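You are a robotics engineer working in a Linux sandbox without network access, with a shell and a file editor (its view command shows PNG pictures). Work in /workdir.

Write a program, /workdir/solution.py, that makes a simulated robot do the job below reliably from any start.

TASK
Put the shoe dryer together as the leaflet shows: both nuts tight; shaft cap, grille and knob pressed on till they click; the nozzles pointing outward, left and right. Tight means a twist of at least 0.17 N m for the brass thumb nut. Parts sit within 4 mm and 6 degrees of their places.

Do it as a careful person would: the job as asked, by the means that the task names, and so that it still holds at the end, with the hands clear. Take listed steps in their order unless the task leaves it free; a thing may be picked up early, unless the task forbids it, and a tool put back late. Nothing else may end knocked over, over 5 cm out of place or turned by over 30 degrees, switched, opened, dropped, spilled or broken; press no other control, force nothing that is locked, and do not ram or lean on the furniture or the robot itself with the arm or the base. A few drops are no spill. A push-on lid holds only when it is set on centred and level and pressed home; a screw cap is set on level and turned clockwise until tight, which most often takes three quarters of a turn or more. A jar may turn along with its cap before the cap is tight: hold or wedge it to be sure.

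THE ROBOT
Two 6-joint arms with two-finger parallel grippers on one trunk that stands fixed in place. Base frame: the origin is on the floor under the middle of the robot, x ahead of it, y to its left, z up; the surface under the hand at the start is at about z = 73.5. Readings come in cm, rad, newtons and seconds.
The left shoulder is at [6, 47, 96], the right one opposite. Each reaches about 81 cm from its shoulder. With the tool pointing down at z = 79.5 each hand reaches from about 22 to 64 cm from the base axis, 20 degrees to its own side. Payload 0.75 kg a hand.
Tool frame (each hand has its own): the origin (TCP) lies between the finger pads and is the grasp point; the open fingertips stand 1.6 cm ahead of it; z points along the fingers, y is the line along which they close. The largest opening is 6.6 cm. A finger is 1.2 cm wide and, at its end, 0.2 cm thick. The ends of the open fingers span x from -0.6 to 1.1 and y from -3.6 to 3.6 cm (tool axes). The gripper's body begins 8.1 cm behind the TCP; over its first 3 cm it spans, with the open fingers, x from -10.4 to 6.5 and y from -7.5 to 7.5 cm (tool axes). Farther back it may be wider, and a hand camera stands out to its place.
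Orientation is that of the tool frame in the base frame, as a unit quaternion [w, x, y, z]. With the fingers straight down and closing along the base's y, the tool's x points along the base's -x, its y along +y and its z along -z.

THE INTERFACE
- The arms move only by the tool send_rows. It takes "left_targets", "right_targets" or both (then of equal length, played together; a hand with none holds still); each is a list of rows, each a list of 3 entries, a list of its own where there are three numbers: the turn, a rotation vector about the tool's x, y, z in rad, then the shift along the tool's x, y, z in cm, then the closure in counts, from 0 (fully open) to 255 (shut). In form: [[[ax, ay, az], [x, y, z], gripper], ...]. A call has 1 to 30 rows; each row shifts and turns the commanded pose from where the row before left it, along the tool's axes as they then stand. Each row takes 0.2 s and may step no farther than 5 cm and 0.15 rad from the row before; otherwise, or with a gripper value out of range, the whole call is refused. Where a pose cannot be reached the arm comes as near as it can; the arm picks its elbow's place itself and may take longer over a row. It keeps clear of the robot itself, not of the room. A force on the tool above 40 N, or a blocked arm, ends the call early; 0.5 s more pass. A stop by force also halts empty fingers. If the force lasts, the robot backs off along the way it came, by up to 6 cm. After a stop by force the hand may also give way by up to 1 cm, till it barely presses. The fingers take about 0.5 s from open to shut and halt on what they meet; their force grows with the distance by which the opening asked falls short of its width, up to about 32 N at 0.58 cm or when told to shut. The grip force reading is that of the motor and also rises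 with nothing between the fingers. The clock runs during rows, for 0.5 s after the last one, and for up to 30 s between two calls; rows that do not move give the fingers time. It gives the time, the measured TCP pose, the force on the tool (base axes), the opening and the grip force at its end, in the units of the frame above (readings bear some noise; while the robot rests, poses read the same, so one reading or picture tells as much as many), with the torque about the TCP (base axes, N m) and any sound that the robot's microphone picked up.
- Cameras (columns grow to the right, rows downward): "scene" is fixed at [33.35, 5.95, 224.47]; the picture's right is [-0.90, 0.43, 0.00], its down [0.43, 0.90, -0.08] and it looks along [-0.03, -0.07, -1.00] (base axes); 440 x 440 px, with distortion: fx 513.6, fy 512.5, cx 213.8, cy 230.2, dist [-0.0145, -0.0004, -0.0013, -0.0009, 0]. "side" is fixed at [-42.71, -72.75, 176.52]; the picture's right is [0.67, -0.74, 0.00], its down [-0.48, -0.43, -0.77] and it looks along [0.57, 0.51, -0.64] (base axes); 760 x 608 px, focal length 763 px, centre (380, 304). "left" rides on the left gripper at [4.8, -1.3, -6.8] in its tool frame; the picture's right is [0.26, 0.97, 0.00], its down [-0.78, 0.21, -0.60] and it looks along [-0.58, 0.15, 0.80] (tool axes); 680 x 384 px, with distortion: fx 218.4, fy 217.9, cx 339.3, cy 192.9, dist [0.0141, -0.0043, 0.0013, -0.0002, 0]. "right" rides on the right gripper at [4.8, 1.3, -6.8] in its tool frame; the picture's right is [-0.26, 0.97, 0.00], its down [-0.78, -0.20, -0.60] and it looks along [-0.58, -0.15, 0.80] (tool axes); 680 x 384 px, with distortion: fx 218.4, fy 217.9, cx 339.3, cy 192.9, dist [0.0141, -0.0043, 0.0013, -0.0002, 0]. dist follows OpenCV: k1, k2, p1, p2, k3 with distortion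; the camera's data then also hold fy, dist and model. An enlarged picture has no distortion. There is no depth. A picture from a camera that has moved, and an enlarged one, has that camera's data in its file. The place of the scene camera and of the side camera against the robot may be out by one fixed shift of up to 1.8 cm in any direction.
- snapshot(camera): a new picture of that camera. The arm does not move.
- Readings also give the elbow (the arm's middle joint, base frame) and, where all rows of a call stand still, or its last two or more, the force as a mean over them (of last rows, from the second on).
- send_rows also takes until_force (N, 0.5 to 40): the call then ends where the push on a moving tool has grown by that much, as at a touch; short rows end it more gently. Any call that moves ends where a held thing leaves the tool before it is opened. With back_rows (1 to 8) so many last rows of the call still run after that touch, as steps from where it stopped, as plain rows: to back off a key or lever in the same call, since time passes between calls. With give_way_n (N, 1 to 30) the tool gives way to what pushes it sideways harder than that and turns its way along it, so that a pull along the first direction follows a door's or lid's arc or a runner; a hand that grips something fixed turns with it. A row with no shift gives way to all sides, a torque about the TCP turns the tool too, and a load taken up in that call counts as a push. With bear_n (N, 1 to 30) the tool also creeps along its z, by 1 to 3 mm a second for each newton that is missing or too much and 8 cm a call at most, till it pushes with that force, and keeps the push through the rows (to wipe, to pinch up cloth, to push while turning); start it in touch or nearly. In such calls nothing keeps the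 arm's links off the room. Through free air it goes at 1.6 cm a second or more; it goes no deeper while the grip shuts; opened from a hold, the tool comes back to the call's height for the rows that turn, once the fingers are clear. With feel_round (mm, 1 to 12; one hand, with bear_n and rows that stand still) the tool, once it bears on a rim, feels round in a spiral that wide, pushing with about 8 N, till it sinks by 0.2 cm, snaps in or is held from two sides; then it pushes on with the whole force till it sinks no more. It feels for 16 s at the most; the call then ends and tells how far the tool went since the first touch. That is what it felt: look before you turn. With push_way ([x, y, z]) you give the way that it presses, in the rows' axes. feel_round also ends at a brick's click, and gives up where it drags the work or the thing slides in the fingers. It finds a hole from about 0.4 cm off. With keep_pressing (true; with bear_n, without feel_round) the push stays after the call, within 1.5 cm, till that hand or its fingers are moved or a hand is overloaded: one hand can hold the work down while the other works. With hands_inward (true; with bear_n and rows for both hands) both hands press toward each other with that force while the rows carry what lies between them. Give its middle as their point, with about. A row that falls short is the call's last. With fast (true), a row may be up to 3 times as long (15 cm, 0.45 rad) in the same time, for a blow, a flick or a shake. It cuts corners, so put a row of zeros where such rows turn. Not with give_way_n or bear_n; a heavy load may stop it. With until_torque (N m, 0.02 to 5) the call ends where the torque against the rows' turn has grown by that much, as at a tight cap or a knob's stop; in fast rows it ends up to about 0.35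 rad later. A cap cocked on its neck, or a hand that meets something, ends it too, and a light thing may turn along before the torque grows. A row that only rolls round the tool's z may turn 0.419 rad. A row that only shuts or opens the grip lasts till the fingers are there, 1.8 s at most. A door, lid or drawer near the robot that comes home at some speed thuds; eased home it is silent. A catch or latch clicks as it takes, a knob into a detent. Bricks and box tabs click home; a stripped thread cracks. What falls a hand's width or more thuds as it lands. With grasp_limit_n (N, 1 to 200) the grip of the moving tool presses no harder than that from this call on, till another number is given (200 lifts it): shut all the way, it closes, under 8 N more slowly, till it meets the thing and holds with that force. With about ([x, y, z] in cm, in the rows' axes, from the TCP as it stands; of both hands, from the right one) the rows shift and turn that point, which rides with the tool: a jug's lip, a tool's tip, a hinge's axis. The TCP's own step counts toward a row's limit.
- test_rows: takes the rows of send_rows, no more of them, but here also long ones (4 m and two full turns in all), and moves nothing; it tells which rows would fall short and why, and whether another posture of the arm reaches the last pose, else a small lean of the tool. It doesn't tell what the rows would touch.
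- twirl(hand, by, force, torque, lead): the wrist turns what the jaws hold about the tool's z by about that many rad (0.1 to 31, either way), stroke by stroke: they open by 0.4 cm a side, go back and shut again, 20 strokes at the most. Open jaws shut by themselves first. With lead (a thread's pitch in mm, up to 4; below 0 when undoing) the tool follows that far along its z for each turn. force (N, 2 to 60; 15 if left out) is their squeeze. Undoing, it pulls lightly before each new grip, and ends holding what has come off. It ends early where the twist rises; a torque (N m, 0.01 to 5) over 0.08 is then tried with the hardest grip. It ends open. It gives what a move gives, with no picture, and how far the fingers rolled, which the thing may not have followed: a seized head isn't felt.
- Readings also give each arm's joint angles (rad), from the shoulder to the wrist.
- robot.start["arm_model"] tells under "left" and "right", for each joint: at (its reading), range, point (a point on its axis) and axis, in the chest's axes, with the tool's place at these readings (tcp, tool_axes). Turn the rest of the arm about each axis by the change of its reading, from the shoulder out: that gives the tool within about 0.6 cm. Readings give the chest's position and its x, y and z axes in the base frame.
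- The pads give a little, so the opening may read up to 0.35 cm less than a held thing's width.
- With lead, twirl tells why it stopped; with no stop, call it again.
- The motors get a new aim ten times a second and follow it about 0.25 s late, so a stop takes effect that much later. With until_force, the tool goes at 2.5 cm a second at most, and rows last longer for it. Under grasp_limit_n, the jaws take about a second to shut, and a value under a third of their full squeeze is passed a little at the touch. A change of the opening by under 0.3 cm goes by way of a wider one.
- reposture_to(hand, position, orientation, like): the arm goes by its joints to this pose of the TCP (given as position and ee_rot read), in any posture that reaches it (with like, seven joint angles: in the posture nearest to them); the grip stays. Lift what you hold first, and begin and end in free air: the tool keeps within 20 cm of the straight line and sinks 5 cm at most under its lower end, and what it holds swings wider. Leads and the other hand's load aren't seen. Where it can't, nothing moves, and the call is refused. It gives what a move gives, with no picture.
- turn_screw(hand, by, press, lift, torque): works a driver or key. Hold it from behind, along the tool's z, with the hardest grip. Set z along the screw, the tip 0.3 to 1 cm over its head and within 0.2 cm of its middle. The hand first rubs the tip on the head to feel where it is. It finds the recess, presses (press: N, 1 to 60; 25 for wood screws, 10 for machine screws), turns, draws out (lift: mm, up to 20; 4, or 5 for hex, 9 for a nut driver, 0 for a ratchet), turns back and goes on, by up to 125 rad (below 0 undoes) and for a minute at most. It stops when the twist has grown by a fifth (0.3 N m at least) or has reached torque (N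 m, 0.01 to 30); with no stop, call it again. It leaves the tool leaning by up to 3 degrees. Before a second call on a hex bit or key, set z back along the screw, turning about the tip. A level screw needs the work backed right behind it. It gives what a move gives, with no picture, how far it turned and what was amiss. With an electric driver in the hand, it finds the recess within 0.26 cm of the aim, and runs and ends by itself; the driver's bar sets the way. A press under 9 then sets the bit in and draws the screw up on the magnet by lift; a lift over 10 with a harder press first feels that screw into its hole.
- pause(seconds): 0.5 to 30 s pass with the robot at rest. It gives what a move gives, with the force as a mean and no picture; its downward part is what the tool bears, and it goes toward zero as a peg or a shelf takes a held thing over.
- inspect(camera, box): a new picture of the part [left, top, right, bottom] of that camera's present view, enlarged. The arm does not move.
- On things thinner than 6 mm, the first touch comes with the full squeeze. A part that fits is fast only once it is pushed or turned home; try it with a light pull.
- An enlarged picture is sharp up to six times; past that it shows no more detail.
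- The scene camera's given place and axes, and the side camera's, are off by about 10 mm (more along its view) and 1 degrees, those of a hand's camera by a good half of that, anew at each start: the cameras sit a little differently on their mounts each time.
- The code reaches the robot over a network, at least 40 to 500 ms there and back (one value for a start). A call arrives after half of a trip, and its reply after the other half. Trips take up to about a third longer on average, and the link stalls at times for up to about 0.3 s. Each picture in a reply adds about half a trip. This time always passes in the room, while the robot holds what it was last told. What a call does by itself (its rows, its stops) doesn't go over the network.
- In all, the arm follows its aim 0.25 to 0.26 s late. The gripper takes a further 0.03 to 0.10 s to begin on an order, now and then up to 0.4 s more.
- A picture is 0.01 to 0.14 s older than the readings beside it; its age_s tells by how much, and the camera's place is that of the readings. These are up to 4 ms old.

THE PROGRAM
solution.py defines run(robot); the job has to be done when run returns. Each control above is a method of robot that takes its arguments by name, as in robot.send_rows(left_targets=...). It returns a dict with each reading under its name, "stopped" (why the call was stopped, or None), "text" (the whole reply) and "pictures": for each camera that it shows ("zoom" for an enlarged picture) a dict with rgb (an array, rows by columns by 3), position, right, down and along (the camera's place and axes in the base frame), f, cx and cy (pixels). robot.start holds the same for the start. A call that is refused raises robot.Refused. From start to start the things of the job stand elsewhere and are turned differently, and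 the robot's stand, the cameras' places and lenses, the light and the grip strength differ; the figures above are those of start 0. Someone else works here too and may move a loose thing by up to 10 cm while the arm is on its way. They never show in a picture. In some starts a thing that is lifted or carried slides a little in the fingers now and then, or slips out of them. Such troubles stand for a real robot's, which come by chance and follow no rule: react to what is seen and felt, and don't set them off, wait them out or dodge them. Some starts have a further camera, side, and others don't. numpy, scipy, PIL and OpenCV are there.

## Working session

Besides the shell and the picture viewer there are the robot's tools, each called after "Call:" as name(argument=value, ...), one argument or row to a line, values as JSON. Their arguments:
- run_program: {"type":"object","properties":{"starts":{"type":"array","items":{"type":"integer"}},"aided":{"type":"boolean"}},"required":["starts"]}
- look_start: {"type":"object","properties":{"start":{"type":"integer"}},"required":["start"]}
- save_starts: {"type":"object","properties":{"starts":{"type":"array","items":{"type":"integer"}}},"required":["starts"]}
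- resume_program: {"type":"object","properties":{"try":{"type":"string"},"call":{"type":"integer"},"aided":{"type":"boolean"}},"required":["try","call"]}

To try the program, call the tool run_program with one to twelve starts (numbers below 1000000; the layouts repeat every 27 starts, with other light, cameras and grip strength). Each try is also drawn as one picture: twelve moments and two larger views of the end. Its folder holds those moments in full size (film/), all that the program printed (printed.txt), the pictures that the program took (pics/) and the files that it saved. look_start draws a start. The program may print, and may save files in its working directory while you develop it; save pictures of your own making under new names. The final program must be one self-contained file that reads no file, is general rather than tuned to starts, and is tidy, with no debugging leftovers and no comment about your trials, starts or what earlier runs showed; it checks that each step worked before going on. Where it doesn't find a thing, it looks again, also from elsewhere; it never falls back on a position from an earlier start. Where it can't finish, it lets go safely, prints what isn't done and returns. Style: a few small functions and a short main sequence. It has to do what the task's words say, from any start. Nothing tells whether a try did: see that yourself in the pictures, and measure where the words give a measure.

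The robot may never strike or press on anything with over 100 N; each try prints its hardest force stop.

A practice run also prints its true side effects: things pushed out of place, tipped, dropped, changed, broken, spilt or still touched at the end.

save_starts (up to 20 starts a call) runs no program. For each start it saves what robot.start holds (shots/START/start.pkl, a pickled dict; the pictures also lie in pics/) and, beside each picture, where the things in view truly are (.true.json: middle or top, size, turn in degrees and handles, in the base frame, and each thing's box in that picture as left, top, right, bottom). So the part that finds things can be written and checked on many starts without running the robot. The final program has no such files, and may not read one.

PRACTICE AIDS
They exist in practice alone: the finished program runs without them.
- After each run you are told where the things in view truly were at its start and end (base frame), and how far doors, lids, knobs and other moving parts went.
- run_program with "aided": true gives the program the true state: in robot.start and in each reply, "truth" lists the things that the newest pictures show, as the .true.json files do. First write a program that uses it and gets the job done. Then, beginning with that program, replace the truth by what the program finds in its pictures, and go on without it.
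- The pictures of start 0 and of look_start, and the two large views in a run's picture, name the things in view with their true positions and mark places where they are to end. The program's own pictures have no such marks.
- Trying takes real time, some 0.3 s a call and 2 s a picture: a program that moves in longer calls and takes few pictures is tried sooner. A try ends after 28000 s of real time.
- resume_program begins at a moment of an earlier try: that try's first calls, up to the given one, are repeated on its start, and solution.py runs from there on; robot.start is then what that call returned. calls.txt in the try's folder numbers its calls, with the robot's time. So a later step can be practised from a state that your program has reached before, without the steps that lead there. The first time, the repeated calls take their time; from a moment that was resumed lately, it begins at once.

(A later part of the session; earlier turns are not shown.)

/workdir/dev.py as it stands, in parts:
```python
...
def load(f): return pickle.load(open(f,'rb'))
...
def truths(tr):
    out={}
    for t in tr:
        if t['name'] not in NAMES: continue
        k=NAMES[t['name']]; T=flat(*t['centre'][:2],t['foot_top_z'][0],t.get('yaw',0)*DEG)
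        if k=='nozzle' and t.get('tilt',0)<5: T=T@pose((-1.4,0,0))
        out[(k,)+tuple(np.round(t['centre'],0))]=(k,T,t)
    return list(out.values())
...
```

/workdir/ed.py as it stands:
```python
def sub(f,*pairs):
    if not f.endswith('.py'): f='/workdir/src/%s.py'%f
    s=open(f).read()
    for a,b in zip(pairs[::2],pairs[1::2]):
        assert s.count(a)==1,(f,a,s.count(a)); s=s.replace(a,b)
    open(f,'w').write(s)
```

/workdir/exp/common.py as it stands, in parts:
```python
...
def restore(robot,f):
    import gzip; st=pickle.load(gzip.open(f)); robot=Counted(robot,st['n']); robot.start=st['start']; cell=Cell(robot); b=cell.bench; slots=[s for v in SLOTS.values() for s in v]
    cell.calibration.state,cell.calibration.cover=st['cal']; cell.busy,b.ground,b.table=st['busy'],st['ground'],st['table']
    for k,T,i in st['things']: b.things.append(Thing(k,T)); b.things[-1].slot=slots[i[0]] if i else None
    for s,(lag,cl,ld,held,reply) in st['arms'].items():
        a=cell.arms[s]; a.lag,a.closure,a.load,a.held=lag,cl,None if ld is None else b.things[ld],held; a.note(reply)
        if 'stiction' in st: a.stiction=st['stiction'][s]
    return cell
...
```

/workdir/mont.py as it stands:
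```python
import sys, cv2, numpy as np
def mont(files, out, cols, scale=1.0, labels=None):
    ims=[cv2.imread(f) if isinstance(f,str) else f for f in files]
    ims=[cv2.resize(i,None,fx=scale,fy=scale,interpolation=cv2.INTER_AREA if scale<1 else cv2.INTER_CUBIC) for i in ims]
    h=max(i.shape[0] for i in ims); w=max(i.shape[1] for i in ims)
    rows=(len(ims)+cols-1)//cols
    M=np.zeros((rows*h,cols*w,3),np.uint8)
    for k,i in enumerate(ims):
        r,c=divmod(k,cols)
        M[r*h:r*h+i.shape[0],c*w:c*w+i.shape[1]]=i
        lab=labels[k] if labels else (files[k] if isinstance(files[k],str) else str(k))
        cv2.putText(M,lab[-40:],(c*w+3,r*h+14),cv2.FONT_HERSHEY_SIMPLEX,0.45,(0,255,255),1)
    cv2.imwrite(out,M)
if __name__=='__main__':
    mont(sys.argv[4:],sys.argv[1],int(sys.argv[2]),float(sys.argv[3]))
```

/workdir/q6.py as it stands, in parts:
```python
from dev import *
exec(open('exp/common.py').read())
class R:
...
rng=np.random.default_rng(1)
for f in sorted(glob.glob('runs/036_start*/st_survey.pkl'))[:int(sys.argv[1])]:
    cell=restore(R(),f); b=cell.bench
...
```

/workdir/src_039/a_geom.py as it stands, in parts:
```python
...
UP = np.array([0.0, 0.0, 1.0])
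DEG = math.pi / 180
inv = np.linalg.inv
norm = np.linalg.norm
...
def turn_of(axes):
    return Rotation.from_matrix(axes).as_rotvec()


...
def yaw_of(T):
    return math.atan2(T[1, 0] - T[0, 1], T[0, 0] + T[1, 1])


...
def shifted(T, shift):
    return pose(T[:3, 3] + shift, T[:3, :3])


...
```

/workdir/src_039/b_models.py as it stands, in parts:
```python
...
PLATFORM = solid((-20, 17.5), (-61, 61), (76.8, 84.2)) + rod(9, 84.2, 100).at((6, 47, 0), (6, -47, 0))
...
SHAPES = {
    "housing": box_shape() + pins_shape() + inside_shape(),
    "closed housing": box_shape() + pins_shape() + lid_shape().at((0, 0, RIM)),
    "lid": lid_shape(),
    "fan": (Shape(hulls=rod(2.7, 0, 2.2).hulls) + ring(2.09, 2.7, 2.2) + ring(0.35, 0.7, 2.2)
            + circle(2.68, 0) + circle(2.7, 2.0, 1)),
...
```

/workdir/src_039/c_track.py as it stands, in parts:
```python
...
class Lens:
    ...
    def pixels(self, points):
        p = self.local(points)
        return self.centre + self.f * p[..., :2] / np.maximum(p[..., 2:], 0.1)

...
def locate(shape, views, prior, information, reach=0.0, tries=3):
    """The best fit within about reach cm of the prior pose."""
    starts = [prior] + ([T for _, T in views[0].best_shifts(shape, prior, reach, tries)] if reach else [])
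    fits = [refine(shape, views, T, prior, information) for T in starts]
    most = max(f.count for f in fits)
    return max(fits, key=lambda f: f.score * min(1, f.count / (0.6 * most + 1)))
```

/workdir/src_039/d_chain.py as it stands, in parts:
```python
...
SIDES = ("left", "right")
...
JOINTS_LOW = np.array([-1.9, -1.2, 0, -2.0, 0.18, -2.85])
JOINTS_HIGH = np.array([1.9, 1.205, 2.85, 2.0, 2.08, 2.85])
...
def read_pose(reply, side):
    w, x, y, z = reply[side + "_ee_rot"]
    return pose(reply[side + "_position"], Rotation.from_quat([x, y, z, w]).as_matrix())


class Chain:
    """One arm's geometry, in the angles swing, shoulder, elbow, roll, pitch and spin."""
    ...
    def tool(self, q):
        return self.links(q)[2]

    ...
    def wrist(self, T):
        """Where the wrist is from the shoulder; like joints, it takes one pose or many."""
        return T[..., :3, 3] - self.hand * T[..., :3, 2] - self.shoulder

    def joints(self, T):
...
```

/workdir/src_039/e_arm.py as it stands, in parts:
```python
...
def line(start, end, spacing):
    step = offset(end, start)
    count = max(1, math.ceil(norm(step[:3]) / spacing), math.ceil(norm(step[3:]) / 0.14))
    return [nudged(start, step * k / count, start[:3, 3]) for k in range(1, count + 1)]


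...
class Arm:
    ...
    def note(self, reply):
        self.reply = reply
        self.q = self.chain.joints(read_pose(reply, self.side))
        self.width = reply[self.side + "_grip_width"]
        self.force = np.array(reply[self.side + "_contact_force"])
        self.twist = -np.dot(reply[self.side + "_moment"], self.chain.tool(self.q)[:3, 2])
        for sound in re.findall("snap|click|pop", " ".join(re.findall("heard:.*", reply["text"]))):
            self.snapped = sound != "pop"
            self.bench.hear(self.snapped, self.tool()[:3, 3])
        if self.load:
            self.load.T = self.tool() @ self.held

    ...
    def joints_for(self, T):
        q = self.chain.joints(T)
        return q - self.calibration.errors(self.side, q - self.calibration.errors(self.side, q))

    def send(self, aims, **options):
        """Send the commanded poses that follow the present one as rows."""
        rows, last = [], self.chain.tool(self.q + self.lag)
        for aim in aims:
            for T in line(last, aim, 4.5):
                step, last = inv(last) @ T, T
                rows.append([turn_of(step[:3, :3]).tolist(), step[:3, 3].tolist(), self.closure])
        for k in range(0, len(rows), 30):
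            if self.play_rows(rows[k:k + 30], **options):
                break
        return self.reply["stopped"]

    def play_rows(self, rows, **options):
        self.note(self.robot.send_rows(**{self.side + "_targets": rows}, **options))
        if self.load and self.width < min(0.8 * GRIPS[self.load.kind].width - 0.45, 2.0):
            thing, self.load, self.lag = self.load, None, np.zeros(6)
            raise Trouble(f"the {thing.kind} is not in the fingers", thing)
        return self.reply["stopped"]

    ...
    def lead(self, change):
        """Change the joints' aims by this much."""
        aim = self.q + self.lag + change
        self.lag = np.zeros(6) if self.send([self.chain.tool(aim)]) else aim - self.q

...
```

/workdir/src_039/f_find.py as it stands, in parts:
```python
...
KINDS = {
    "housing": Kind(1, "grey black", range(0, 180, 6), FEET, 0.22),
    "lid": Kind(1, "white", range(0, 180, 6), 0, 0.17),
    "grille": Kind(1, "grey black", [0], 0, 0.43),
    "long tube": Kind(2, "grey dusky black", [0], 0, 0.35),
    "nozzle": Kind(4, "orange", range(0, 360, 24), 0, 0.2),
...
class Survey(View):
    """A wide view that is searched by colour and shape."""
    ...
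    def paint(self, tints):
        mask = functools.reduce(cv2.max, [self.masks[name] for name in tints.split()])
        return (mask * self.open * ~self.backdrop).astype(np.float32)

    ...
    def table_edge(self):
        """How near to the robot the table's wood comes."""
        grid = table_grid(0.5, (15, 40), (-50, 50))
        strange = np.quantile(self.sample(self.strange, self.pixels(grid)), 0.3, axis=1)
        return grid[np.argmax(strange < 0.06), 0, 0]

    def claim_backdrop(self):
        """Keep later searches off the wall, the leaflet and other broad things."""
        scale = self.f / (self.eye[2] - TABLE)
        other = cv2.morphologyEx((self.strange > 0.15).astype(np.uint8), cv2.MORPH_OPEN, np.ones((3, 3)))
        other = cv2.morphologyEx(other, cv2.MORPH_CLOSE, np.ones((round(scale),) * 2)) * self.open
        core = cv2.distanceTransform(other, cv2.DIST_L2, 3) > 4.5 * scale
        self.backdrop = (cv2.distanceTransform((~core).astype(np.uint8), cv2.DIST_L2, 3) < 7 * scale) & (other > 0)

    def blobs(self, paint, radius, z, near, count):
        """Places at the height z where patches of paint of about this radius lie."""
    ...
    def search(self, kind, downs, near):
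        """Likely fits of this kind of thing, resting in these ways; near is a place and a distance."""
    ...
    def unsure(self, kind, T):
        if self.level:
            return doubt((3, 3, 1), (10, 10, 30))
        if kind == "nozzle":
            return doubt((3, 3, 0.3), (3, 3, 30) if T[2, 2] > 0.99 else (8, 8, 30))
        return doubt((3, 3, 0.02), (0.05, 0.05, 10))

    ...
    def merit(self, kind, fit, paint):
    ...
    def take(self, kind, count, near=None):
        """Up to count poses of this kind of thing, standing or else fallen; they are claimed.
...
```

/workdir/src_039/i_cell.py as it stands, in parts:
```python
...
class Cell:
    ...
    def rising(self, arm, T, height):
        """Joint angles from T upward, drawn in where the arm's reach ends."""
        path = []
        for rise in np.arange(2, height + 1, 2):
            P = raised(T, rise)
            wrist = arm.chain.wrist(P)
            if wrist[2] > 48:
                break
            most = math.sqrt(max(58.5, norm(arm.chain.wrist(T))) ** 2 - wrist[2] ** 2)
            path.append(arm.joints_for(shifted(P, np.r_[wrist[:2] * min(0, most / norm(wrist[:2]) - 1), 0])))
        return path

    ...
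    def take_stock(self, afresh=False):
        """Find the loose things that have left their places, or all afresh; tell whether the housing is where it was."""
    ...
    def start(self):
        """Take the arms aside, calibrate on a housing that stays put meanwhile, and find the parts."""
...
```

View /workdir/v/a.png

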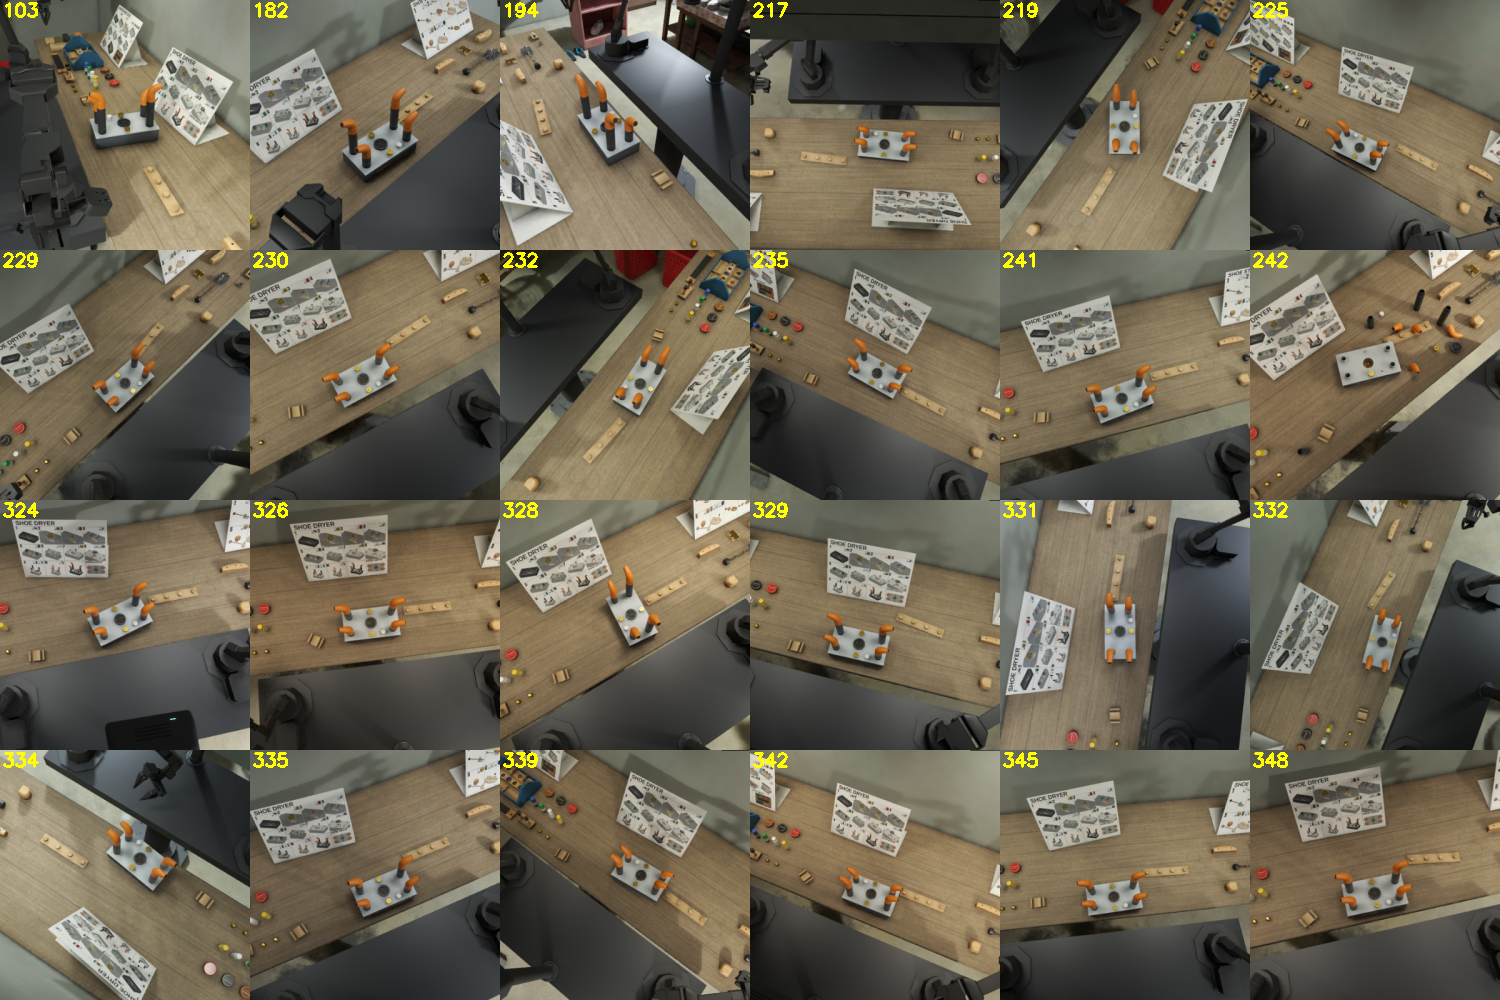

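```bash
cd /workdir && sed -n '1108,1130p;1286,1312p;1336,1350p' runs/039_start334/log.txt | cut -c1-220; sed -n '1117,1124p;1274,1280p;1304,1310p' runs/039_start334/calls.txt; grep -l "out of reach" runs/0[23]*_start*/log.txt; grep -h "out of reach" runs/03*_start*/log.txt | cut -c1-230 | head -20
```

```text
     [o245] c1117
  track short tube 0.72 217 0.72 [ 0.09  0.06 -0.06] [1.38 0.91 1.46]
     [o246] c1118
  FINAL short tube False [ 0.1  -0.02  0.    0.5   0.01 -0.  ]
== done short tube call 1118 cpu 65 wall 1153
MOVE nozzle right True 5.0 [ 40.82 -20.29  76.84] [ 0.07  0.6  -0.8 ] [31.79 14.82 86.1 ]
  travel right [ 40.41 -23.77  82.49] risk 1.7 51
    TEXT 1119 right hand out of reach, approached as far as the arm can: row 10 (row 10: joint 5 at its end (1 is at the shoulder); short by 1.1 cm and 0.0 rad)
  track nozzle 0.0 0 0.0 [0. 0. 0.] [0. 0. 0.]
     [o247] c1121
Trouble: the nozzle is not where it was
  travel right [ 24. -66. 106.] risk 1.3 38
  housing 0.72 243 [ 0.04 -0.03  0.  ] [ 0.02  0.04 -0.14]
     [o248] c1132
  found nozzle 0.53 [ 40.66 -20.33  73.48] 1.0
     [o249] c1132
MOVE nozzle right True 5.0 [ 40.74 -20.45  76.83] [ 0.07  0.6  -0.8 ] [31.79 14.82 86.1 ]
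  travel right [ 40.31 -23.93  82.49] risk 0.8 22
  track nozzle 0.71 120 0.71 [ 0.16  0.16 -0.26] [ 0.7  -2.19  0.12]
     [o250] c1134
  track nozzle 0.69 121 0.69 [-0.04 -0.16  0.08] [-1.7   0.56 -0.32]
     [o251] c1136
   ease 1.49 left 0.12 [-1.9 -1.3  1.5] None
     [o287] c1260
  FINAL nozzle False [-0.07 -0.15 -0.4   0.94 -0.57 -0.41]
== done nozzle call 1260 cpu 71 wall 1280
MOVE nozzle right True 12.4 [ 63.98 -29.94  75.92] [ 0.26  0.65 -0.72] [29.3  -5.42 86.1 ]
  travel right [ 62.33 -34.07  81.49] risk 1.7 49
  track nozzle 0.73 111 0.73 [ 0.2  -0.29 -0.17] [-1.37 -2.13 -0.81]
     [o288] c1263
  track nozzle 0.7 110 0.7 [-0.05 -0.01 -0.08] [0.11 0.28 0.44]
     [o289] c1265
   ease 1.58 left 0.27 [-5.9 -0.4  2.4] None
   ease 0.27 left 0.34 [ 5.7  0.2 -3.2] None
   ease 0.34 left 0.21 [ 1.   1.2 -3. ] None
   ease 0.21 left 0.24 [-4.9 -0.8  1.9] None
  at pick [-0.09  0.04  0.22]
  hold 0.69 93 3.25 [-0.16  0.08 -0.17 -0.05  0.89  0.32]
     [o290] c1274
  travel right [29.17 -5.22 93.66] risk 1.9 53
    TEXT 1276 right hand out of reach, approached as far as the arm can: row 8 (row 8: joint 5 at its end (1 is at the shoulder); short by 1.8 cm and 0.105 rad)
  housing 0.0 0 [0. 0. 0.] [0. 0. 0.]
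     [o291] c1277
  hold 0.73 94 3.25 [-0.   -0.01  0.05 -0.26  0.03  0.16]
     [o292] c1278
  seat 0.0 0 [0. 0. 0.] load off [ 2.32 -7.85 24.85 -4.16 16.91 16.74]
     [o293] c1278
  hold 0.67 94 3.25 [-0.01  0.   -0.01 -0.07 -0.47 -0.24]
     [o294] c1281
  seat 0.64 167 [ 0.02 -0.11 -0.1 ] load off [ 0.07 -0.06  4.54  1.41 -0.48 -0.45]
   in 0.0 [-0.01 -0.01  1.  ]
  housing 0.65 80 [-0.16  0.04  0.2 ] [ 0.32 -0.74 -0.89]
     [o297] c1304
  track nozzle 0.74 97 0.74 [ 0.06 -0.24 -0.15] [-0.89 -0.09  0.09]
     [o298] c1305
  FINAL nozzle False [ 0.08 -0.26 -0.22 -0.5  -0.81 -0.23]
MOVE nozzle left True 5.3 [29.39 -5.41 88.49] [ 0.37  0.05 -0.93] [29.3  -5.42 86.1 ]
  travel right [ 24. -66. 106.] risk 1.4 42
    TEXT 1306 right hand out of reach, approached as far as the arm can: row 6 (row 6: joint 5 at its end (1 is at the shoulder); short by 1.1 cm and 0.0 rad)
  travel left [26.69 -5.79 96.24] risk 1.4 40
  track nozzle 0.82 119 0.82 [ 0.02  0.02 -0.16] [ 0.69  0.48 -1.52]
     [o299] c1310
  track nozzle 0.81 119 0.81 [ 0.01 -0.04 -0.09] [-0.05  0.27 -0.18]
     [o300] c1312
   ease 1.66 left 0.15 [ 0.5 -1.8  1.3] None
1117 1970.4 s inspect
1118 1971.0 s inspect
1119 1974.5 s send_rows
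1120 1979.6 s send_rows
1121 1980.0 s inspect
1122 1987.2 s send_rows
1123 1989.7 s send_rows
1124 1990.1 s inspect
1274 2198.2 s inspect
1275 2205.4 s send_rows
1276 2207.9 s send_rows
1277 2208.2 s inspect
1278 2208.8 s inspect
1279 2215.9 s send_rows
1280 2217.6 s send_rows
1304 2243.6 s inspect
1305 2244.2 s inspect
1306 2246.8 s send_rows
1307 2250.1 s send_rows
1308 2257.1 s send_rows
1309 2260.1 s send_rows
1310 2260.4 s inspect
runs/020_start19/log.txt
runs/020_start7/log.txt
runs/020_start9/log.txt
runs/022_start53/log.txt
runs/028_start27/log.txt
runs/028_start46/log.txt
runs/030_start49/log.txt
runs/032_start159/log.txt
runs/032_start86/log.txt
runs/032_start87/log.txt
runs/032_start91/log.txt
runs/032_start93/log.txt
runs/032_start98/log.txt
runs/032_start99/log.txt
runs/033_start83/log.txt
runs/034_start186/log.txt
runs/034_start99/log.txt
runs/035_start191/log.txt
runs/035_start196/log.txt
runs/036_start194/log.txt
runs/036_start219/log.txt
runs/036_start230/log.txt
runs/039_start334/log.txt
    TEXT 165 left hand out of reach, approached as far as the arm can: row 1 (row 1: the arm can't take that pose from this posture; short by 0.0 cm and 0.052 rad)
    TEXT 1084 right hand out of reach, approached as far as the arm can: row 27 (row 27: joint 5 at its end (1 is at the shoulder); short by 1.0 cm and 0.052 rad)
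    TEXT 1113 right hand out of reach, approached as far as the arm can: row 8 (row 8: joint 5 at its end (1 is at the shoulder); short by 0.4 cm and 0.017 rad)
    TEXT 1266 right hand out of reach, approached as far as the arm can: row 17 (row 17: joint 5 at its end (1 is at the shoulder); short by 1.1 cm and 0.035 rad)
    TEXT 274 left hand out of reach, approached as far as the arm can: row 1 (row 1: joint 2 at its end (1 is at the shoulder); short by 0.5 cm and 0.0 rad)
    TEXT 294 left hand out of reach, approached as far as the arm can: row 2 (row 2: joint 2 at its end (1 is at the shoulder); short by 0.5 cm and 0.017 rad)
    TEXT 1175 right hand out of reach, approached as far as the arm can: row 13 (row 13: joint 5 at its end (1 is at the shoulder); short by 0.5 cm and 0.035 rad)
    TEXT 1434 right hand out of reach, approached as far as the arm can: row 1 (row 1: joint 2 at its end (1 is at the shoulder); short by 4.6 cm and 0.087 rad)
    TEXT 609 left hand out of reach, approached as far as the arm can: row 1 (row 1: joint 2 at its end (1 is at the shoulder); short by 0.5 cm and 0.052 rad)
    TEXT 1785 right hand out of reach, approached as far as the arm can: row 28 (row 28: joint 5 at its end (1 is at the shoulder); short by 1.9 cm and 0.07 rad)
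    TEXT 1068 left hand out of reach, approached as far as the arm can: row 10 (row 10: joint 6 at its end (1 is at the shoulder); short by 0.2 cm and 0.122 rad)
    TEXT 1069 left hand out of reach, approached as far as the arm can: row 1 (row 1: joint 6 at its end (1 is at the shoulder); short by 0.2 cm and 0.122 rad)
    TEXT 1076 left hand out of reach, approached as far as the arm can: row 16 (row 16: joint 6 at its end (1 is at the shoulder); short by 0.2 cm and 0.122 rad)
    TEXT 1077 left hand out of reach, approached as far as the arm can: row 1 (row 1: joint 6 at its end (1 is at the shoulder); short by 0.1 cm and 0.122 rad)
    TEXT 2907 right hand out of reach, approached as far as the arm can: row 4 (row 4: the arm is stretched; short by 0.9 cm and 0.052 rad)
    TEXT 1195 right hand out of reach, approached as far as the arm can: row 17 (row 17: joint 5 at its end (1 is at the shoulder); short by 2.9 cm and 0.105 rad)
    TEXT 985 right hand out of reach, approached as far as the arm can: row 1 (row 1: the arm can't take that pose from this posture; short by 0.0 cm and 0.052 rad)
    TEXT 115 left hand out of reach, approached as far as the arm can: row 19 (row 19: joint 5 at its end (1 is at the shoulder); short by 0.3 cm and 0.07 rad)
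    TEXT 119 left hand out of reach, approached as far as the arm can: row 1 (row 1: joint 5 at its end (1 is at the shoulder); short by 2.3 cm and 0.017 rad)
    TEXT 129 left hand out of reach, approached as far as the arm can: row 1 (row 1: joint 5 at its end (1 is at the shoulder); short by 1.8 cm and 0.017 rad)
```

```bash
cd /workdir && python -c "
from dev import *
s=load('shots/0/start.pkl')
for side in SIDES:
    m=s['arm_model'][side]; print(m['range'],m['at']); c=Chain(s,side); print(np.round(c.joints(read_pose(s,side)),3).tolist(),c.bend)
"; grep -h "out of reach" runs/03*_start*/log.txt | sed 's/.*(row [0-9]*: //; s/;.*//' | sort | uniq -c; grep -n -B6 -A8 "joint 2 at its end" runs/036_start*/log.txt | cut -c1-220 | head -60
```

```text
[[-3.05433, 3.05433], [-1.81514, 1.22173], [0.0, 0.0], [0.03491, 3.10669], [-3.05433, 3.05433], [-1.8326, 2.19911], [-3.05433, 3.05433]] [0.9266, 0.39968, 0.00017, 1.26746, 0.00122, 1.48842, 0.9245]
[-0.927, 0.399, 1.269, -0.0, 1.486, -0.925] 0.19599375861385765
[[-3.05433, 3.05433], [-1.81514, 1.22173], [0.0, 0.0], [0.03491, 3.10669], [-3.05433, 3.05433], [-1.8326, 2.19911], [-3.05433, 3.05433]] [0.72065, 0.18448, 0.0, 1.51879, 0.00017, 1.45019, 0.71873]
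[0.721, 0.184, 1.52, -0.001, 1.449, 0.721] 0.195774284815088
      8 joint 2 at its end (1 is at the shoulder)
     13 joint 5 at its end (1 is at the shoulder)
      4 joint 6 at its end (1 is at the shoulder)
      2 the arm can't take that pose from this posture
      6 the arm is stretched
runs/036_start194/log.txt-371-     [o087] c320
runs/036_start194/log.txt-372-  hold 0.45 264 0.7 [ 0.07 -0.02 -0.07 -0.16 -0.18 -0.6 ]
runs/036_start194/log.txt-373-     [o088] c322
runs/036_start194/log.txt-374-  seat 0.61 465 [0.01 0.11 0.34] load off [-0.76  1.22  2.24 -0.07  0.16  0.51]
runs/036_start194/log.txt-375-     [o089] c322
runs/036_start194/log.txt-376-      0 [-0.76  1.22] -0.56 [ 1.4 -4.4  1. ] [ 0.07 -0.16 -0.51] [0.08 0.08]
runs/036_start194/log.txt:377:    TEXT 323 left hand out of reach, approached as far as the arm can: row 1 (row 1: joint 2 at its end (1 is at the shoulder); short by 0.6 cm and 0.0 rad)
runs/036_start194/log.txt-378-  travel left [36.86 -7.74 85.68] risk 2.0 11
runs/036_start194/log.txt-379-  housing 0.58 545 [-0.09  0.55  0.08] [-0.34 -0.44  0.22]
runs/036_start194/log.txt-380-     [o090] c325
runs/036_start194/log.txt-381-  hold 0.49 261 0.71 [-0.05 -0.05  0.15  0.7   0.22 -0.25]
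runs/036_start194/log.txt-382-     [o091] c326
runs/036_start194/log.txt-383-  seat 0.64 487 [-0.02  0.05  0.07] load off [-0.65  1.35  4.62  0.12  1.03  0.52]
runs/036_start194/log.txt-384-     [o092] c326
runs/036_start194/log.txt-385-  hold 0.47 263 0.7 [ 0.03  0.06 -0.02 -0.68 -0.1   0.31]
runs/036_start194/log.txt-386-     [o093] c328
runs/036_start194/log.txt-387-  seat 0.67 461 [-0.09  0.19 -0.05] load off [-0.42  0.87  2.87  0.74 -0.47 -0.81]
runs/036_start194/log.txt-388-     [o094] c328
runs/036_start194/log.txt:389:    TEXT 329 left hand out of reach, approached as far as the arm can: row 1 (row 1: joint 2 at its end (1 is at the shoulder); short by 0.4 cm and 0.017 rad)
runs/036_start194/log.txt-390-  hold 0.47 264 0.7 [ 0.07  0.01 -0.07 -0.29  0.55 -0.17]
runs/036_start194/log.txt-391-     [o095] c330
runs/036_start194/log.txt-392-  seat 0.66 463 [-0.08  0.19 -0.05] load off [-0.49  0.85  2.92  0.99 -0.01 -0.59]
runs/036_start194/log.txt-393-     [o096] c330
runs/036_start194/log.txt-394-  hold 0.44 264 0.7 [ 0.02  0.02 -0.   -0.27  0.76  0.23]
runs/036_start194/log.txt-395-     [o097] c332
runs/036_start194/log.txt-396-  seat 0.67 472 [-0.08  0.18 -0.01] load off [-0.27  0.17  4.63 -0.94  0.4  -0.5 ]
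runs/036_start194/log.txt-397-     [o098] c332
--
runs/036_start194/log.txt-419-  seat 0.59 566 [ 0.02  0.01 -0.02] load off [-0.87  1.58  4.94 -1.9  -0.36 -0.18]
runs/036_start194/log.txt-420-     [o103] c349
runs/036_start194/log.txt-421-  hold 0.53 256 0.7 [ 0.   -0.01 -0.01  0.06  0.04  0.16]
runs/036_start194/log.txt-422-     [o104] c351
runs/036_start194/log.txt-423-  seat 0.6 594 [-0.01  0.06 -0.02] load off [-1.19  2.18  3.64 -0.02  0.15  0.03]
runs/036_start194/log.txt-424-     [o105] c351
runs/036_start194/log.txt:425:    TEXT 352 left hand out of reach, approached as far as the arm can: row 3 (row 3: joint 2 at its end (1 is at the shoulder); short by 0.4 cm and 0.0 rad)
runs/036_start194/log.txt-426-  hold 0.53 256 0.7 [-0.    0.01  0.   -0.1   0.03  0.07]
runs/036_start194/log.txt-427-     [o106] c353
runs/036_start194/log.txt-428-  seat 0.6 577 [-0.07  0.14 -0.14] load off [-1.02  1.91  4.07 -0.52 -0.2  -0.03]
runs/036_start194/log.txt-429-     [o107] c353
runs/036_start194/log.txt-430-      0 [-1.02  1.91] 1.27 [-3.7  7.9  3.1] [0.52 0.2  0.03] [0.04 0.08]
runs/036_start194/log.txt-431-      1 [-0.98  1.79] 1.48 [-4.3  7.4  2.9] [0.75 0.43 0.02] [0.04 0.08]
runs/036_start194/log.txt-432-      2 [-0.97  1.77] 1.5 [-3.3  5.6  3. ] [0.86 0.43 0.04] [0.04 0.08]
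runs/036_start194/log.txt-433-      3 [-1.07  1.82] 0.62 [ 2.9 -5.  18.1] [0.86 0.43 0.37] [0.04 0.08]
```

```bash
cd /workdir && python - <<'E'
from ed import sub
sub('e_arm','''        """Send the commanded poses that follow the present one as rows."""
        rows, last = [], self.chain.tool(self.q + self.lag)
        for aim in aims:
            for T in line(last, aim, 4.5):
                step, last = inv(last) @ T, T
                rows.append([turn_of(step[:3, :3]).tolist(), step[:3, 3].tolist(), self.closure])
        for k in range(0, len(rows), 30):
            if self.play_rows(rows[k:k + 30], **options):
                break
        return self.reply["stopped"]
''','''        """Send the commanded poses that follow the present one as rows. A row that is out of
        reach ends its call; the rest then goes on from where the arm has got to."""
        last = self.chain.tool(self.q + self.lag)
        ahead = [T for a, b in zip([last] + aims, aims) for T in line(a, b, 4.5)]
        while ahead:
            path = line(last, ahead[0], 4.6) + ahead[1:]
            steps = [inv(a) @ b for a, b in zip([last] + path, path[:30])]
            if self.play_rows([[turn_of(S[:3, :3]).tolist(), S[:3, 3].tolist(), self.closure] for S in steps], **options):
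                break
            last = self.chain.tool(self.q) if self.short_row else path[len(steps) - 1]
            ahead = min(path[self.short_row or len(steps):], ahead[1:], key=len)
        return self.reply["stopped"]
''','''        for sound in re.findall(''','''        short = re.search(r"out of reach.*?row (\\d+)", reply["text"])
        self.short_row = int(short[1]) if short else 0
        for sound in re.findall(''','''np.zeros(6) if self.send([self.chain.tool(aim)]) else aim - self.q''','''np.zeros(6) if self.send([self.chain.tool(aim)]) or self.short_row else aim - self.q''')
sub('i_cell','''drawn in where the arm's reach ends."""''','''drawn in where the arm's reach ends and tilted where the wrist's does."""''',
'''            path.append(arm.joints_for(shifted(P, np.r_[wrist[:2] * min(0, most / norm(wrist[:2]) - 1), 0])))
''','''            q = arm.joints_for(shifted(P, np.r_[wrist[:2] * min(0, most / norm(wrist[:2]) - 1), 0]))
            path.append(q.clip(JOINTS_LOW - 0.09, JOINTS_HIGH + 0.09))
''')
E
cat q3.py | head -40; cat q5.py | head -40; ls *.py
```

```text
import re,glob,sys,numpy as np
np.set_printoptions(precision=2,suppress=True,linewidth=200)
kind=sys.argv[1]; R=[]
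V=lambda s:np.array(s.split(),float)
for f in sorted(sum([glob.glob('runs/%s_start*/log.txt'%a) for a in sys.argv[2:]],[])):
    for b in re.split(r'(?m)^(?=MOVE)',open(f).read().replace('\n     [o',' [o')):
        if b.startswith('MOVE '+kind) and ' True ' in b.splitlines()[0] and '   in ' in b:
            att=len(re.findall(r'(?m)^      0 \[',b.split('== done')[0])); a,rest=b.split('   in ',1)
            tr=sum(V(x) for x in re.findall(r'track \D+ [^\[]*\[(.*?)\]',a)); H=[V(x) for x in re.findall(r'hold [^\[]*\[(.*?)\]',a)]
            fin=re.findall(r'FINAL.*\[(.*?)\]',rest)
            if not fin: continue
            R.append([float(rest.split()[0]),tr[2],*H[0][[0,2,4]],*sum(H[1:])[[0,2,4]],V(fin[0])[2],att])
            if att>1 or abs(R[-1][0])>.35: print(f[5:-8],np.array(R[-1]))
R=np.array(R); R=R[R[:,0]<.8]; print(len(R),'in trackz h0x h0z h0pitch hx hz hpitch final att'); print(R.mean(0)); print(R.std(0)); print(np.corrcoef(R.T)[0])
X=np.c_[R[:,[1,3,6]],np.ones(len(R))]; w=np.linalg.lstsq(X,R[:,0],rcond=None)[0]; print(w,(R[:,0]-X@w).std(), 'prior only',(R[:,0]-R[:,1]+R[:,3]+R[:,6]).std(),(R[:,0]-R[:,1]+R[:,3]+R[:,6]).mean())
import re,glob,sys,numpy as np
np.set_printoptions(precision=2,suppress=True,linewidth=200)
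for pat in sys.argv[1:]:
    A=[];B=[]
    for f in sorted(glob.glob('runs/%s/log.txt'%pat)):
        if '244' in f or '252' in f: continue
        L=open(f).read()
        for s in L.split('   stroke ')[1:]:
            m=re.search(r'   nut \[(.*?)\] tool \[(.*?)\]',s)
            if m: (B if 'wrench' in s else A).append(np.array((m[1]+' '+m[2]).split(),float))
    for n,X in('plain',A),('wrench',B):
        X=np.array(X); print(pat,n,len(X),'\n mean',X.mean(0),'\n std ',X.std(0),'\n max ',abs(X).max(0))
build.py
cal_models.py
calib.py
dev.py
e33.py
e34.py
ed.py
ex.py
grid.py
kin.py
lint.py
mm.py
mo.py
mont.py
nz.py
nz2.py
nz3.py
nz4.py
nz5.py
pl.py
q1.py
q2.py
q3.py
q4.py
q5.py
q6.py
rect.py
sh.py
sl.py
sl2.py
solution.py
st.py
t1.py
t10.py
t11.py
t12.py
t13.py
t14.py
t15.py
t16.py
t17.py
t18.py
t19.py
t2.py
t20.py
t21.py
t22.py
t23.py
t24.py
t25.py
t3.py
t30.py
t31.py
t32.py
t33.py
t34.py
t35.py
t36.py
t4.py
t40.py
t41.py
t42.py
t43.py
t44.py
t45.py
t46.py
t47.py
t5.py
t50.py
t51.py
t52.py
t53.py
t54.py
t6.py
t60.py
t61.py
t62.py
t63.py
t64.py
t65.py
t66.py
t7.py
t70.py
t71.py
t72.py
t73.py
t74.py
t75.py
t76.py
t8.py
t9.py
truth.py
```

```bash
cd /workdir && ls -t t*.py | head -3; cat t76.py | head -30; cat > t80.py <<'E'
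from dev import *
ims=[]
for s in sys.argv[1:]:
    d=load(glob.glob(f'runs/*_start{s}/over0.pkl')[-1]); V=Survey(d['pic'],d['camera'],PLATFORM.hulls); V.edge=V.table_edge()
    tr=[t for t in truths(d['truth']) if t[0]=='filter']
    for k in ('housing','lid'): V.take(k,1)
    V.claim_backdrop(); paint=V.paint(KINDS['filter'].tints)
    fits=V.search('filter',[-UP],None)
    for f in sorted(fits,key=lambda f:-V.merit('filter',f,paint))[:5]: print(s,round(V.merit('filter',f,paint),2),round(f.score,2),f.count,f.T[:3,3],round(yaw_of(f.T)/DEG))
    im=None
    for k,T,t in tr:
        f=locate(SHAPES[k],[V],T,V.unsure(k,T),1.0); print(' true',T[:3,3],round(V.merit('filter',f,paint),2),round(f.score,2),f.count,f.T[:3,3],round(yaw_of(f.T)/DEG))
    u,v=V.pixels(tr[0][1][:3,3]).astype(int)
    ims.append(np.hstack([cv2.resize(x[v-50:v+50,u-50:u+50],None,fx=4,fy=4,interpolation=cv2.INTER_NEAREST) for x in (V.rgb[:,:,::-1],np.dstack([V.masks['blue'],V.masks['white'],V.masks['grey']])*255)]))
cv2.imwrite('v/a.png',np.vstack(ims))
E
rm -f v/a.png; python t80.py 334 335
```

```text
t76.py
t73.py
t75.py
from dev import *
import io,contextlib
cv2.setNumThreads(1)
fs={f.split('start')[1].split('/')[0]:f for f in sorted(glob.glob('runs/*/over0.pkl'))}
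if len(sys.argv)>2:
    TINTS['dusky']=((-270,90),(0,0.3),(-9,-0.2))
    for k in('long tube','short tube'): KINDS[k]=KINDS[k]._replace(tints='grey dusky black')
for s,f in list(fs.items())[int(sys.argv[1])::2]:
    d=load(f); tr=truths(d['truth'])
    if not tr: continue
    v=Survey(d['pic'],d['camera'],PLATFORM.hulls); v.edge=v.table_edge()
    v.claim([h.moved(T) for k,T,t in tr if k in('housing','lid') for h in SHAPES['closed housing' if k=='housing' else k].hulls]); v.claim_backdrop()
    def who(T):
        k,S,_=min(tr,key=lambda x:norm((x[1]-T)[:2,3])); r=norm((S-T)[:2,3])
        return k[0].upper() if r<1.3 else k[0] if r<6 and 'tube' in k else '?'
    out=[]
    for kind in 'grille','long tube','short tube':
        fits=v.search(kind,[-UP],None); o=[]
        for n in range(KINDS[kind].count+1):
            paint=v.paint(KINDS[kind].tints); m=[v.merit(kind,f,paint) for f in fits]; f=fits[np.argmax(m)]
            o.append('%s%d'%(who(f.T),100*max(m)))
            if n<KINDS[kind].count: H=[h.moved(f.T) for h in SHAPES[kind].hulls]; v.claim(H); v.blockers+=H
        out.append(' '.join(o))
    print('L%02d'%(int(s)%27),s,' | '.join(out),flush=True)
  found housing 0.62 [49.15  2.54 73.7 ] 1.0
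  found lid 0.56 [50.58 36.28 73.49] 1.0
334 0.57 0.62 304 [34.25 40.21 74.1 ] 173
334 0.57 0.61 303 [33.73 35.86 74.1 ] 173
334 0.3 0.33 303 [34.6  40.41 74.1 ] 0
334 0.25 0.28 307 [58.46 54.25 74.1 ] 17
334 0.24 0.29 306 [25.33 -2.59 74.1 ] 109
 true [33.3 40.2 74.1] 0.57 0.62 304 [34.25 40.21 74.1 ] -7
 true [32.9 35.8 74.1] 0.57 0.61 303 [33.73 35.86 74.1 ] -7
  found housing 0.61 [49.19 -8.09 73.7 ] 1.0
  found lid 0.59 [50.38 21.22 73.49] 1.0
335 0.58 0.62 303 [35.44 31.44 74.1 ] 14
335 0.57 0.62 304 [34.37 35.7  74.1 ] 14
335 0.57 0.62 304 [34.37 35.7  74.1 ] 14
335 0.3 0.32 304 [32.9  35.31 74.1 ] 15
335 0.28 0.3 303 [34.05 35.88 74.1 ] 7
 true [34.7 35.6 74.1] 0.57 0.62 304 [34.37 35.7  74.1 ] 14
 true [35.7 31.3 74.1] 0.58 0.62 303 [35.44 31.44 74.1 ] 14
```

View /workdir/v/a.png

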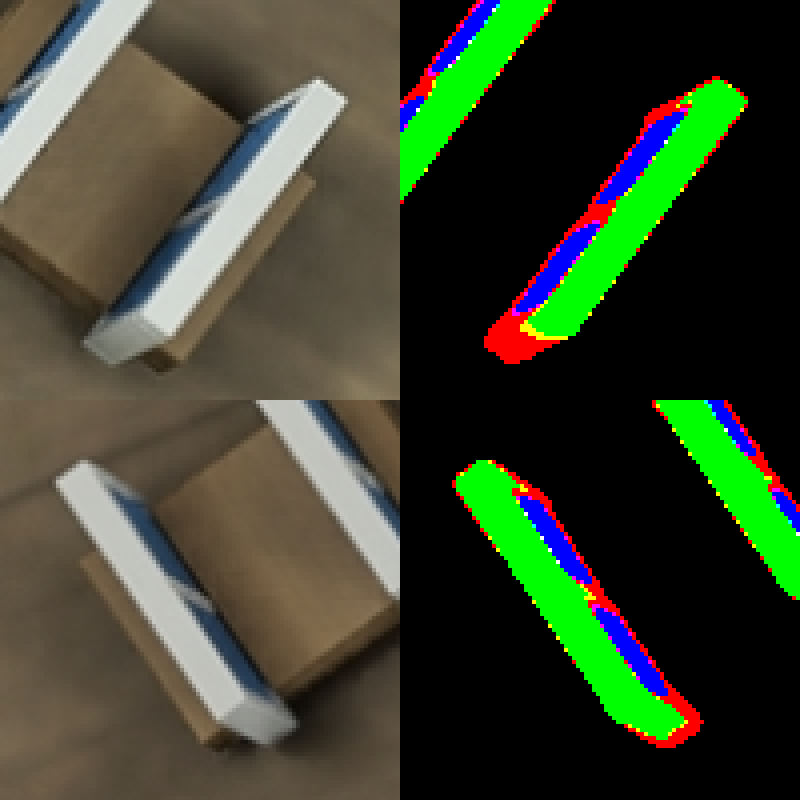

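```bash
cd /workdir && cat > t81.py <<'E'
from dev import *
exec(open('exp/common.py').read())
class R:
    start=None; Refused=Exception
def show(*a): pass
def audit(c,v):
    global V; V=copy.deepcopy(v)
ims=[]
for s in sys.argv[1:]:
    f=glob.glob(f'runs/*_start{s}/over0.pkl')[-1]; d=load(f)
    cell=restore(R(),f.replace('over0','st_survey')); b=cell.bench; b.things=[b.housing]
    def mosaic(r,n): return d['pic']
    cell.take_stock()
    im=V.rgb[:,:,::-1].copy(); im[V.open==0]//=2; im[V.backdrop,2]=255; ims.append(cv2.resize(im,(700,700),interpolation=cv2.INTER_AREA))
cv2.imwrite('v/a.png',np.hstack(ims))
E
rm -f v/a.png; python t81.py 334 335 | grep -i "filter\|housing\|Err"
```

```text
Traceback (most recent call last):
  File "/workdir/t81.py", line 13, in <module>
    cell.take_stock()
    ~~~~~~~~~~~~~~~^^
  File "/workdir/src/i_cell.py", line 207, in take_stock
    bench, view = self.bench, self.overview()
                              ~~~~~~~~~~~~~^^
  File "/workdir/src/i_cell.py", line 161, in overview
    view = Survey(mosaic(self.robot, "scene"), self.calibration.camera("scene"), blockers)
                  ~~~~~~^^^^^^^^^^^^^^^^^^^^^
  File "/workdir/src/i_cell.py", line 12, in mosaic
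    tiles = [robot.inspect(camera=name, box=[u, v, u + w, v + h])["pictures"]["zoom"]
             ^^^^^^^^^^^^^
  File "<string>", line 27, in __getattr__
AttributeError: 'R' object has no attribute 'inspect'
```

View /workdir/v/a.png

```text
The path /workdir/v/a.png does not exist. Please provide a valid path.
```

```bash
cd /workdir && sed -i 's/^from dev import \*/exec(open("dev.py").read())/' t81.py; rm -f v/a.png; python t81.py 334 335 | grep -i "filter\|housing\|Err"
```

```text
  housing 0.63 944 [-0.  0.  0.] [ 0.01  0.01 -0.02]
  found filter 0.57 [34.25 40.21 74.1 ] 1.0
  found filter 0.57 [33.73 35.86 74.1 ] 1.0
  housing 0.62 916 [-0.  0. -0.] [-0.    0.01  0.01]
  found filter 0.58 [35.44 31.44 74.1 ] 1.0
  found filter 0.57 [34.37 35.7  74.1 ] 1.0
```

View /workdir/v/a.png

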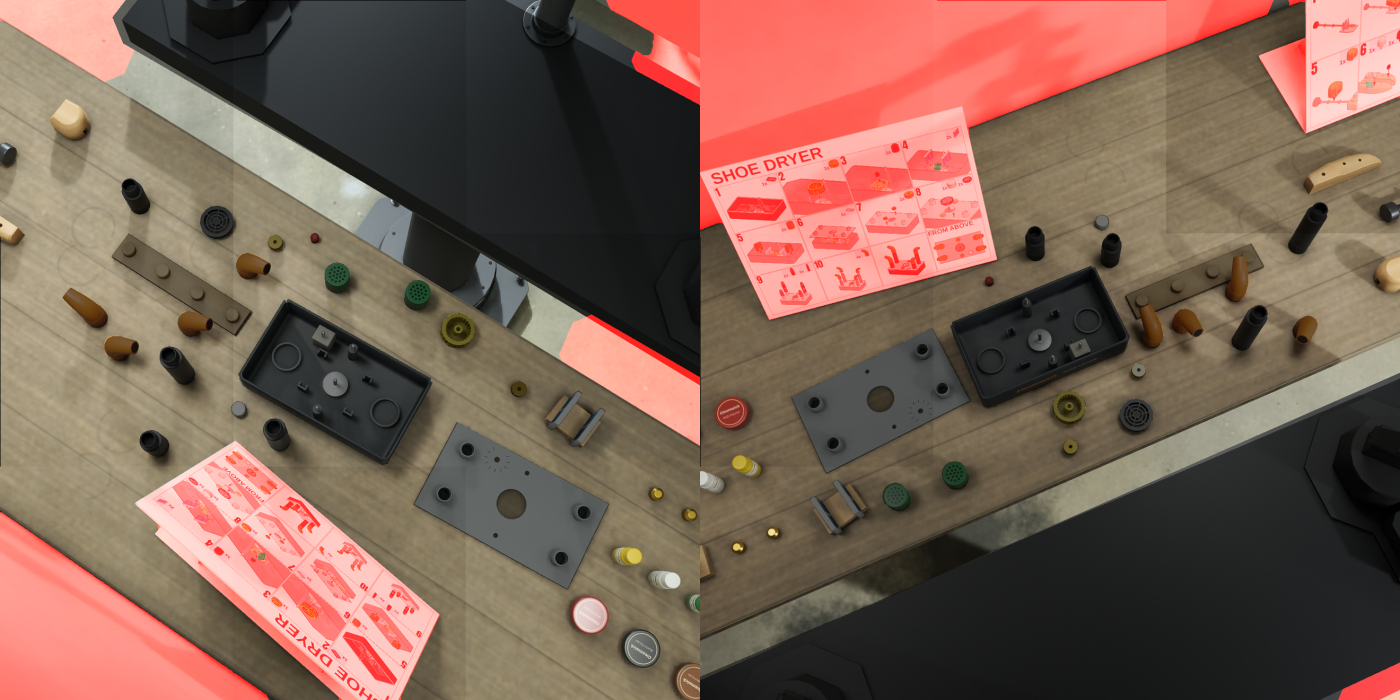

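```bash
cd /workdir && cat > t82.py <<'E'
exec(open("dev.py").read())
import io,contextlib
for s in sys.argv[1:]:
    d=load(glob.glob(f'runs/*_start{s}/over0.pkl')[-1]); V=Survey(d['pic'],d['camera'],PLATFORM.hulls); e=V.edge=V.table_edge()
    with contextlib.redirect_stdout(io.StringIO()):
        for k in ('housing','lid'): V.take(k,1)
    V.claim_backdrop(); paint=V.paint(KINDS['filter'].tints); shape=SHAPES['filter']
    girth = np.ptp(shape.corners, axis=0).prod() ** (1 / 3) / 2
    for de in -3,-2,-1,0,1,2:
        V.edge=e+de
        bl=[tuple(np.round(b[:2]).astype(int).tolist()) for b in V.blobs(paint,girth,76.5,None,13)]
        fits=V.search('filter',[-UP],None)
        print(s,V.edge,np.array(sorted([V.merit('filter',f,paint) for f in fits])[::-1][:3]),bl)
E
python t82.py 334 335; sed -n 18,45p runs/039_start335/log.txt
```

```text
334 22.5 [0.57 0.57 0.57] [(61, -8), (25, -2), (48, 62), (59, 53), (36, 40), (32, 40), (26, 30), (24, -58), (23, 25), (35, 36), (25, 25), (31, 36), (23, 29)]
334 23.5 [0.57 0.57 0.57] [(61, -8), (25, -2), (48, 62), (59, 53), (24, -57), (36, 40), (26, 30), (32, 40), (24, -46), (25, 25), (35, 36), (24, -49), (24, -43)]
334 24.5 [0.25 0.25 0.24] [(61, -8), (25, -2), (48, 62), (25, 25), (25, -6), (25, 30), (25, -40), (25, -36), (25, -33), (25, -30), (25, -26), (59, 53), (25, -23)]
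334 25.5 [0.57 0.57 0.3 ] [(61, -8), (25, 25), (26, 30), (48, 62), (25, -2), (59, 53), (25, -6), (36, 40), (25, -20), (25, -9), (25, -17), (25, -14), (32, 40)]
334 26.5 [0.57 0.57 0.57] [(61, -8), (48, 62), (59, 53), (36, 40), (26, 30), (32, 40), (35, 36), (26, 26), (31, 36), (26, -1), (44, -67), (60, 62), (33, -70)]
334 27.5 [0.57 0.57 0.57] [(61, -8), (48, 62), (59, 53), (36, 40), (32, 40), (35, 36), (31, 36), (44, -67), (60, 62), (33, -70), (27, 30), (27, 27), (37, -44)]
335 22.0 [0.58 0.57 0.57] [(65, -27), (47, 52), (37, -21), (23, 40), (23, 1), (36, 36), (33, 36), (34, 31), (25, -63), (37, 32), (22, -2), (23, -4), (22, -7)]
335 23.0 [0.19 0.17 0.16] [(65, -27), (47, 52), (23, 1), (37, -21), (23, 40), (23, -2), (23, -6), (23, -10), (23, -13), (23, -16), (23, -25), (23, -22), (23, -28)]
335 24.0 [0.2  0.19 0.19] [(65, -27), (47, 52), (37, -21), (24, -44), (24, -47), (24, -40), (24, -63), (24, -50), (24, -36), (24, -33), (23, -14), (23, -25), (23, -22)]
335 25.0 [0.58 0.57 0.57] [(65, -27), (47, 52), (37, -21), (25, -64), (36, 36), (33, 36), (34, 31), (37, 32), (25, -57), (25, -61), (33, 25), (24, -45), (25, -48)]
335 26.0 [0.58 0.57 0.57] [(65, -27), (47, 52), (37, -21), (36, 36), (33, 36), (34, 31), (37, 32), (33, 25), (25, -64), (46, 44), (44, -62), (37, -59), (25, -57)]
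335 27.0 [0.58 0.57 0.57] [(65, -27), (47, 52), (37, -21), (36, 36), (33, 36), (34, 31), (37, 32), (33, 25), (46, 44), (44, -62), (37, -59), (33, -58), (30, -20)]
     [o003] c28
  travel left [ 24.  66. 106.] risk 1.1 31
  housing 0.62 916 [-0.  0. -0.] [-0.    0.01  0.01]
     [o004] c39
  found lid 0.59 [50.38 21.22 73.49] 1.0
  found grille 0.74 [ 30.51 -18.05  73.5 ] 1.0
  found long tube 0.63 [ 35.65 -40.8   73.5 ] 1.0
  found long tube 0.6 [ 48.16 -58.55  73.5 ] 1.0
  found nozzle 0.64 [ 33.04 -51.47  73.49] 1.0
  found nozzle 0.62 [ 42.57 -32.5   73.45] 1.0
  found nozzle 0.6 [ 42.13 -26.45  73.44] 1.0
  found nozzle 0.57 [ 44.34 -43.84  73.42] 1.0
  found short tube 0.61 [ 65.61 -14.09  73.5 ] 1.0
  found short tube 0.57 [ 59.11 -25.97  73.5 ] 1.0
  found pot 0.57 [32.5  14.04 73.5 ] 1.0
  found pot 0.4 [32.95 24.23 73.5 ] 1.0
  found fan 0.83 [36.09 -8.03 73.5 ] 1.0
  found nut 0.81 [29.69 -5.52 73.5 ] 1.0
  found nut 0.75 [ 37.49 -21.67  73.5 ] 1.0
  found knob 0.71 [ 66.1  -27.49  73.5 ] 1.0
  found cap 0.6 [63.34 -4.16 73.5 ] 1.0
  found rack 0.48 [ 49.04 -38.11  73.5 ] 1.0
  AUDIT filter [34.7 35.6 76.5] 0 99
  AUDIT filter [35.7 31.3 76.5] 0 99
     [o005] c39
== saved survey call 39
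  travel left [28.4  0.  91.5] risk 1.1 33
     [o006] c42
```

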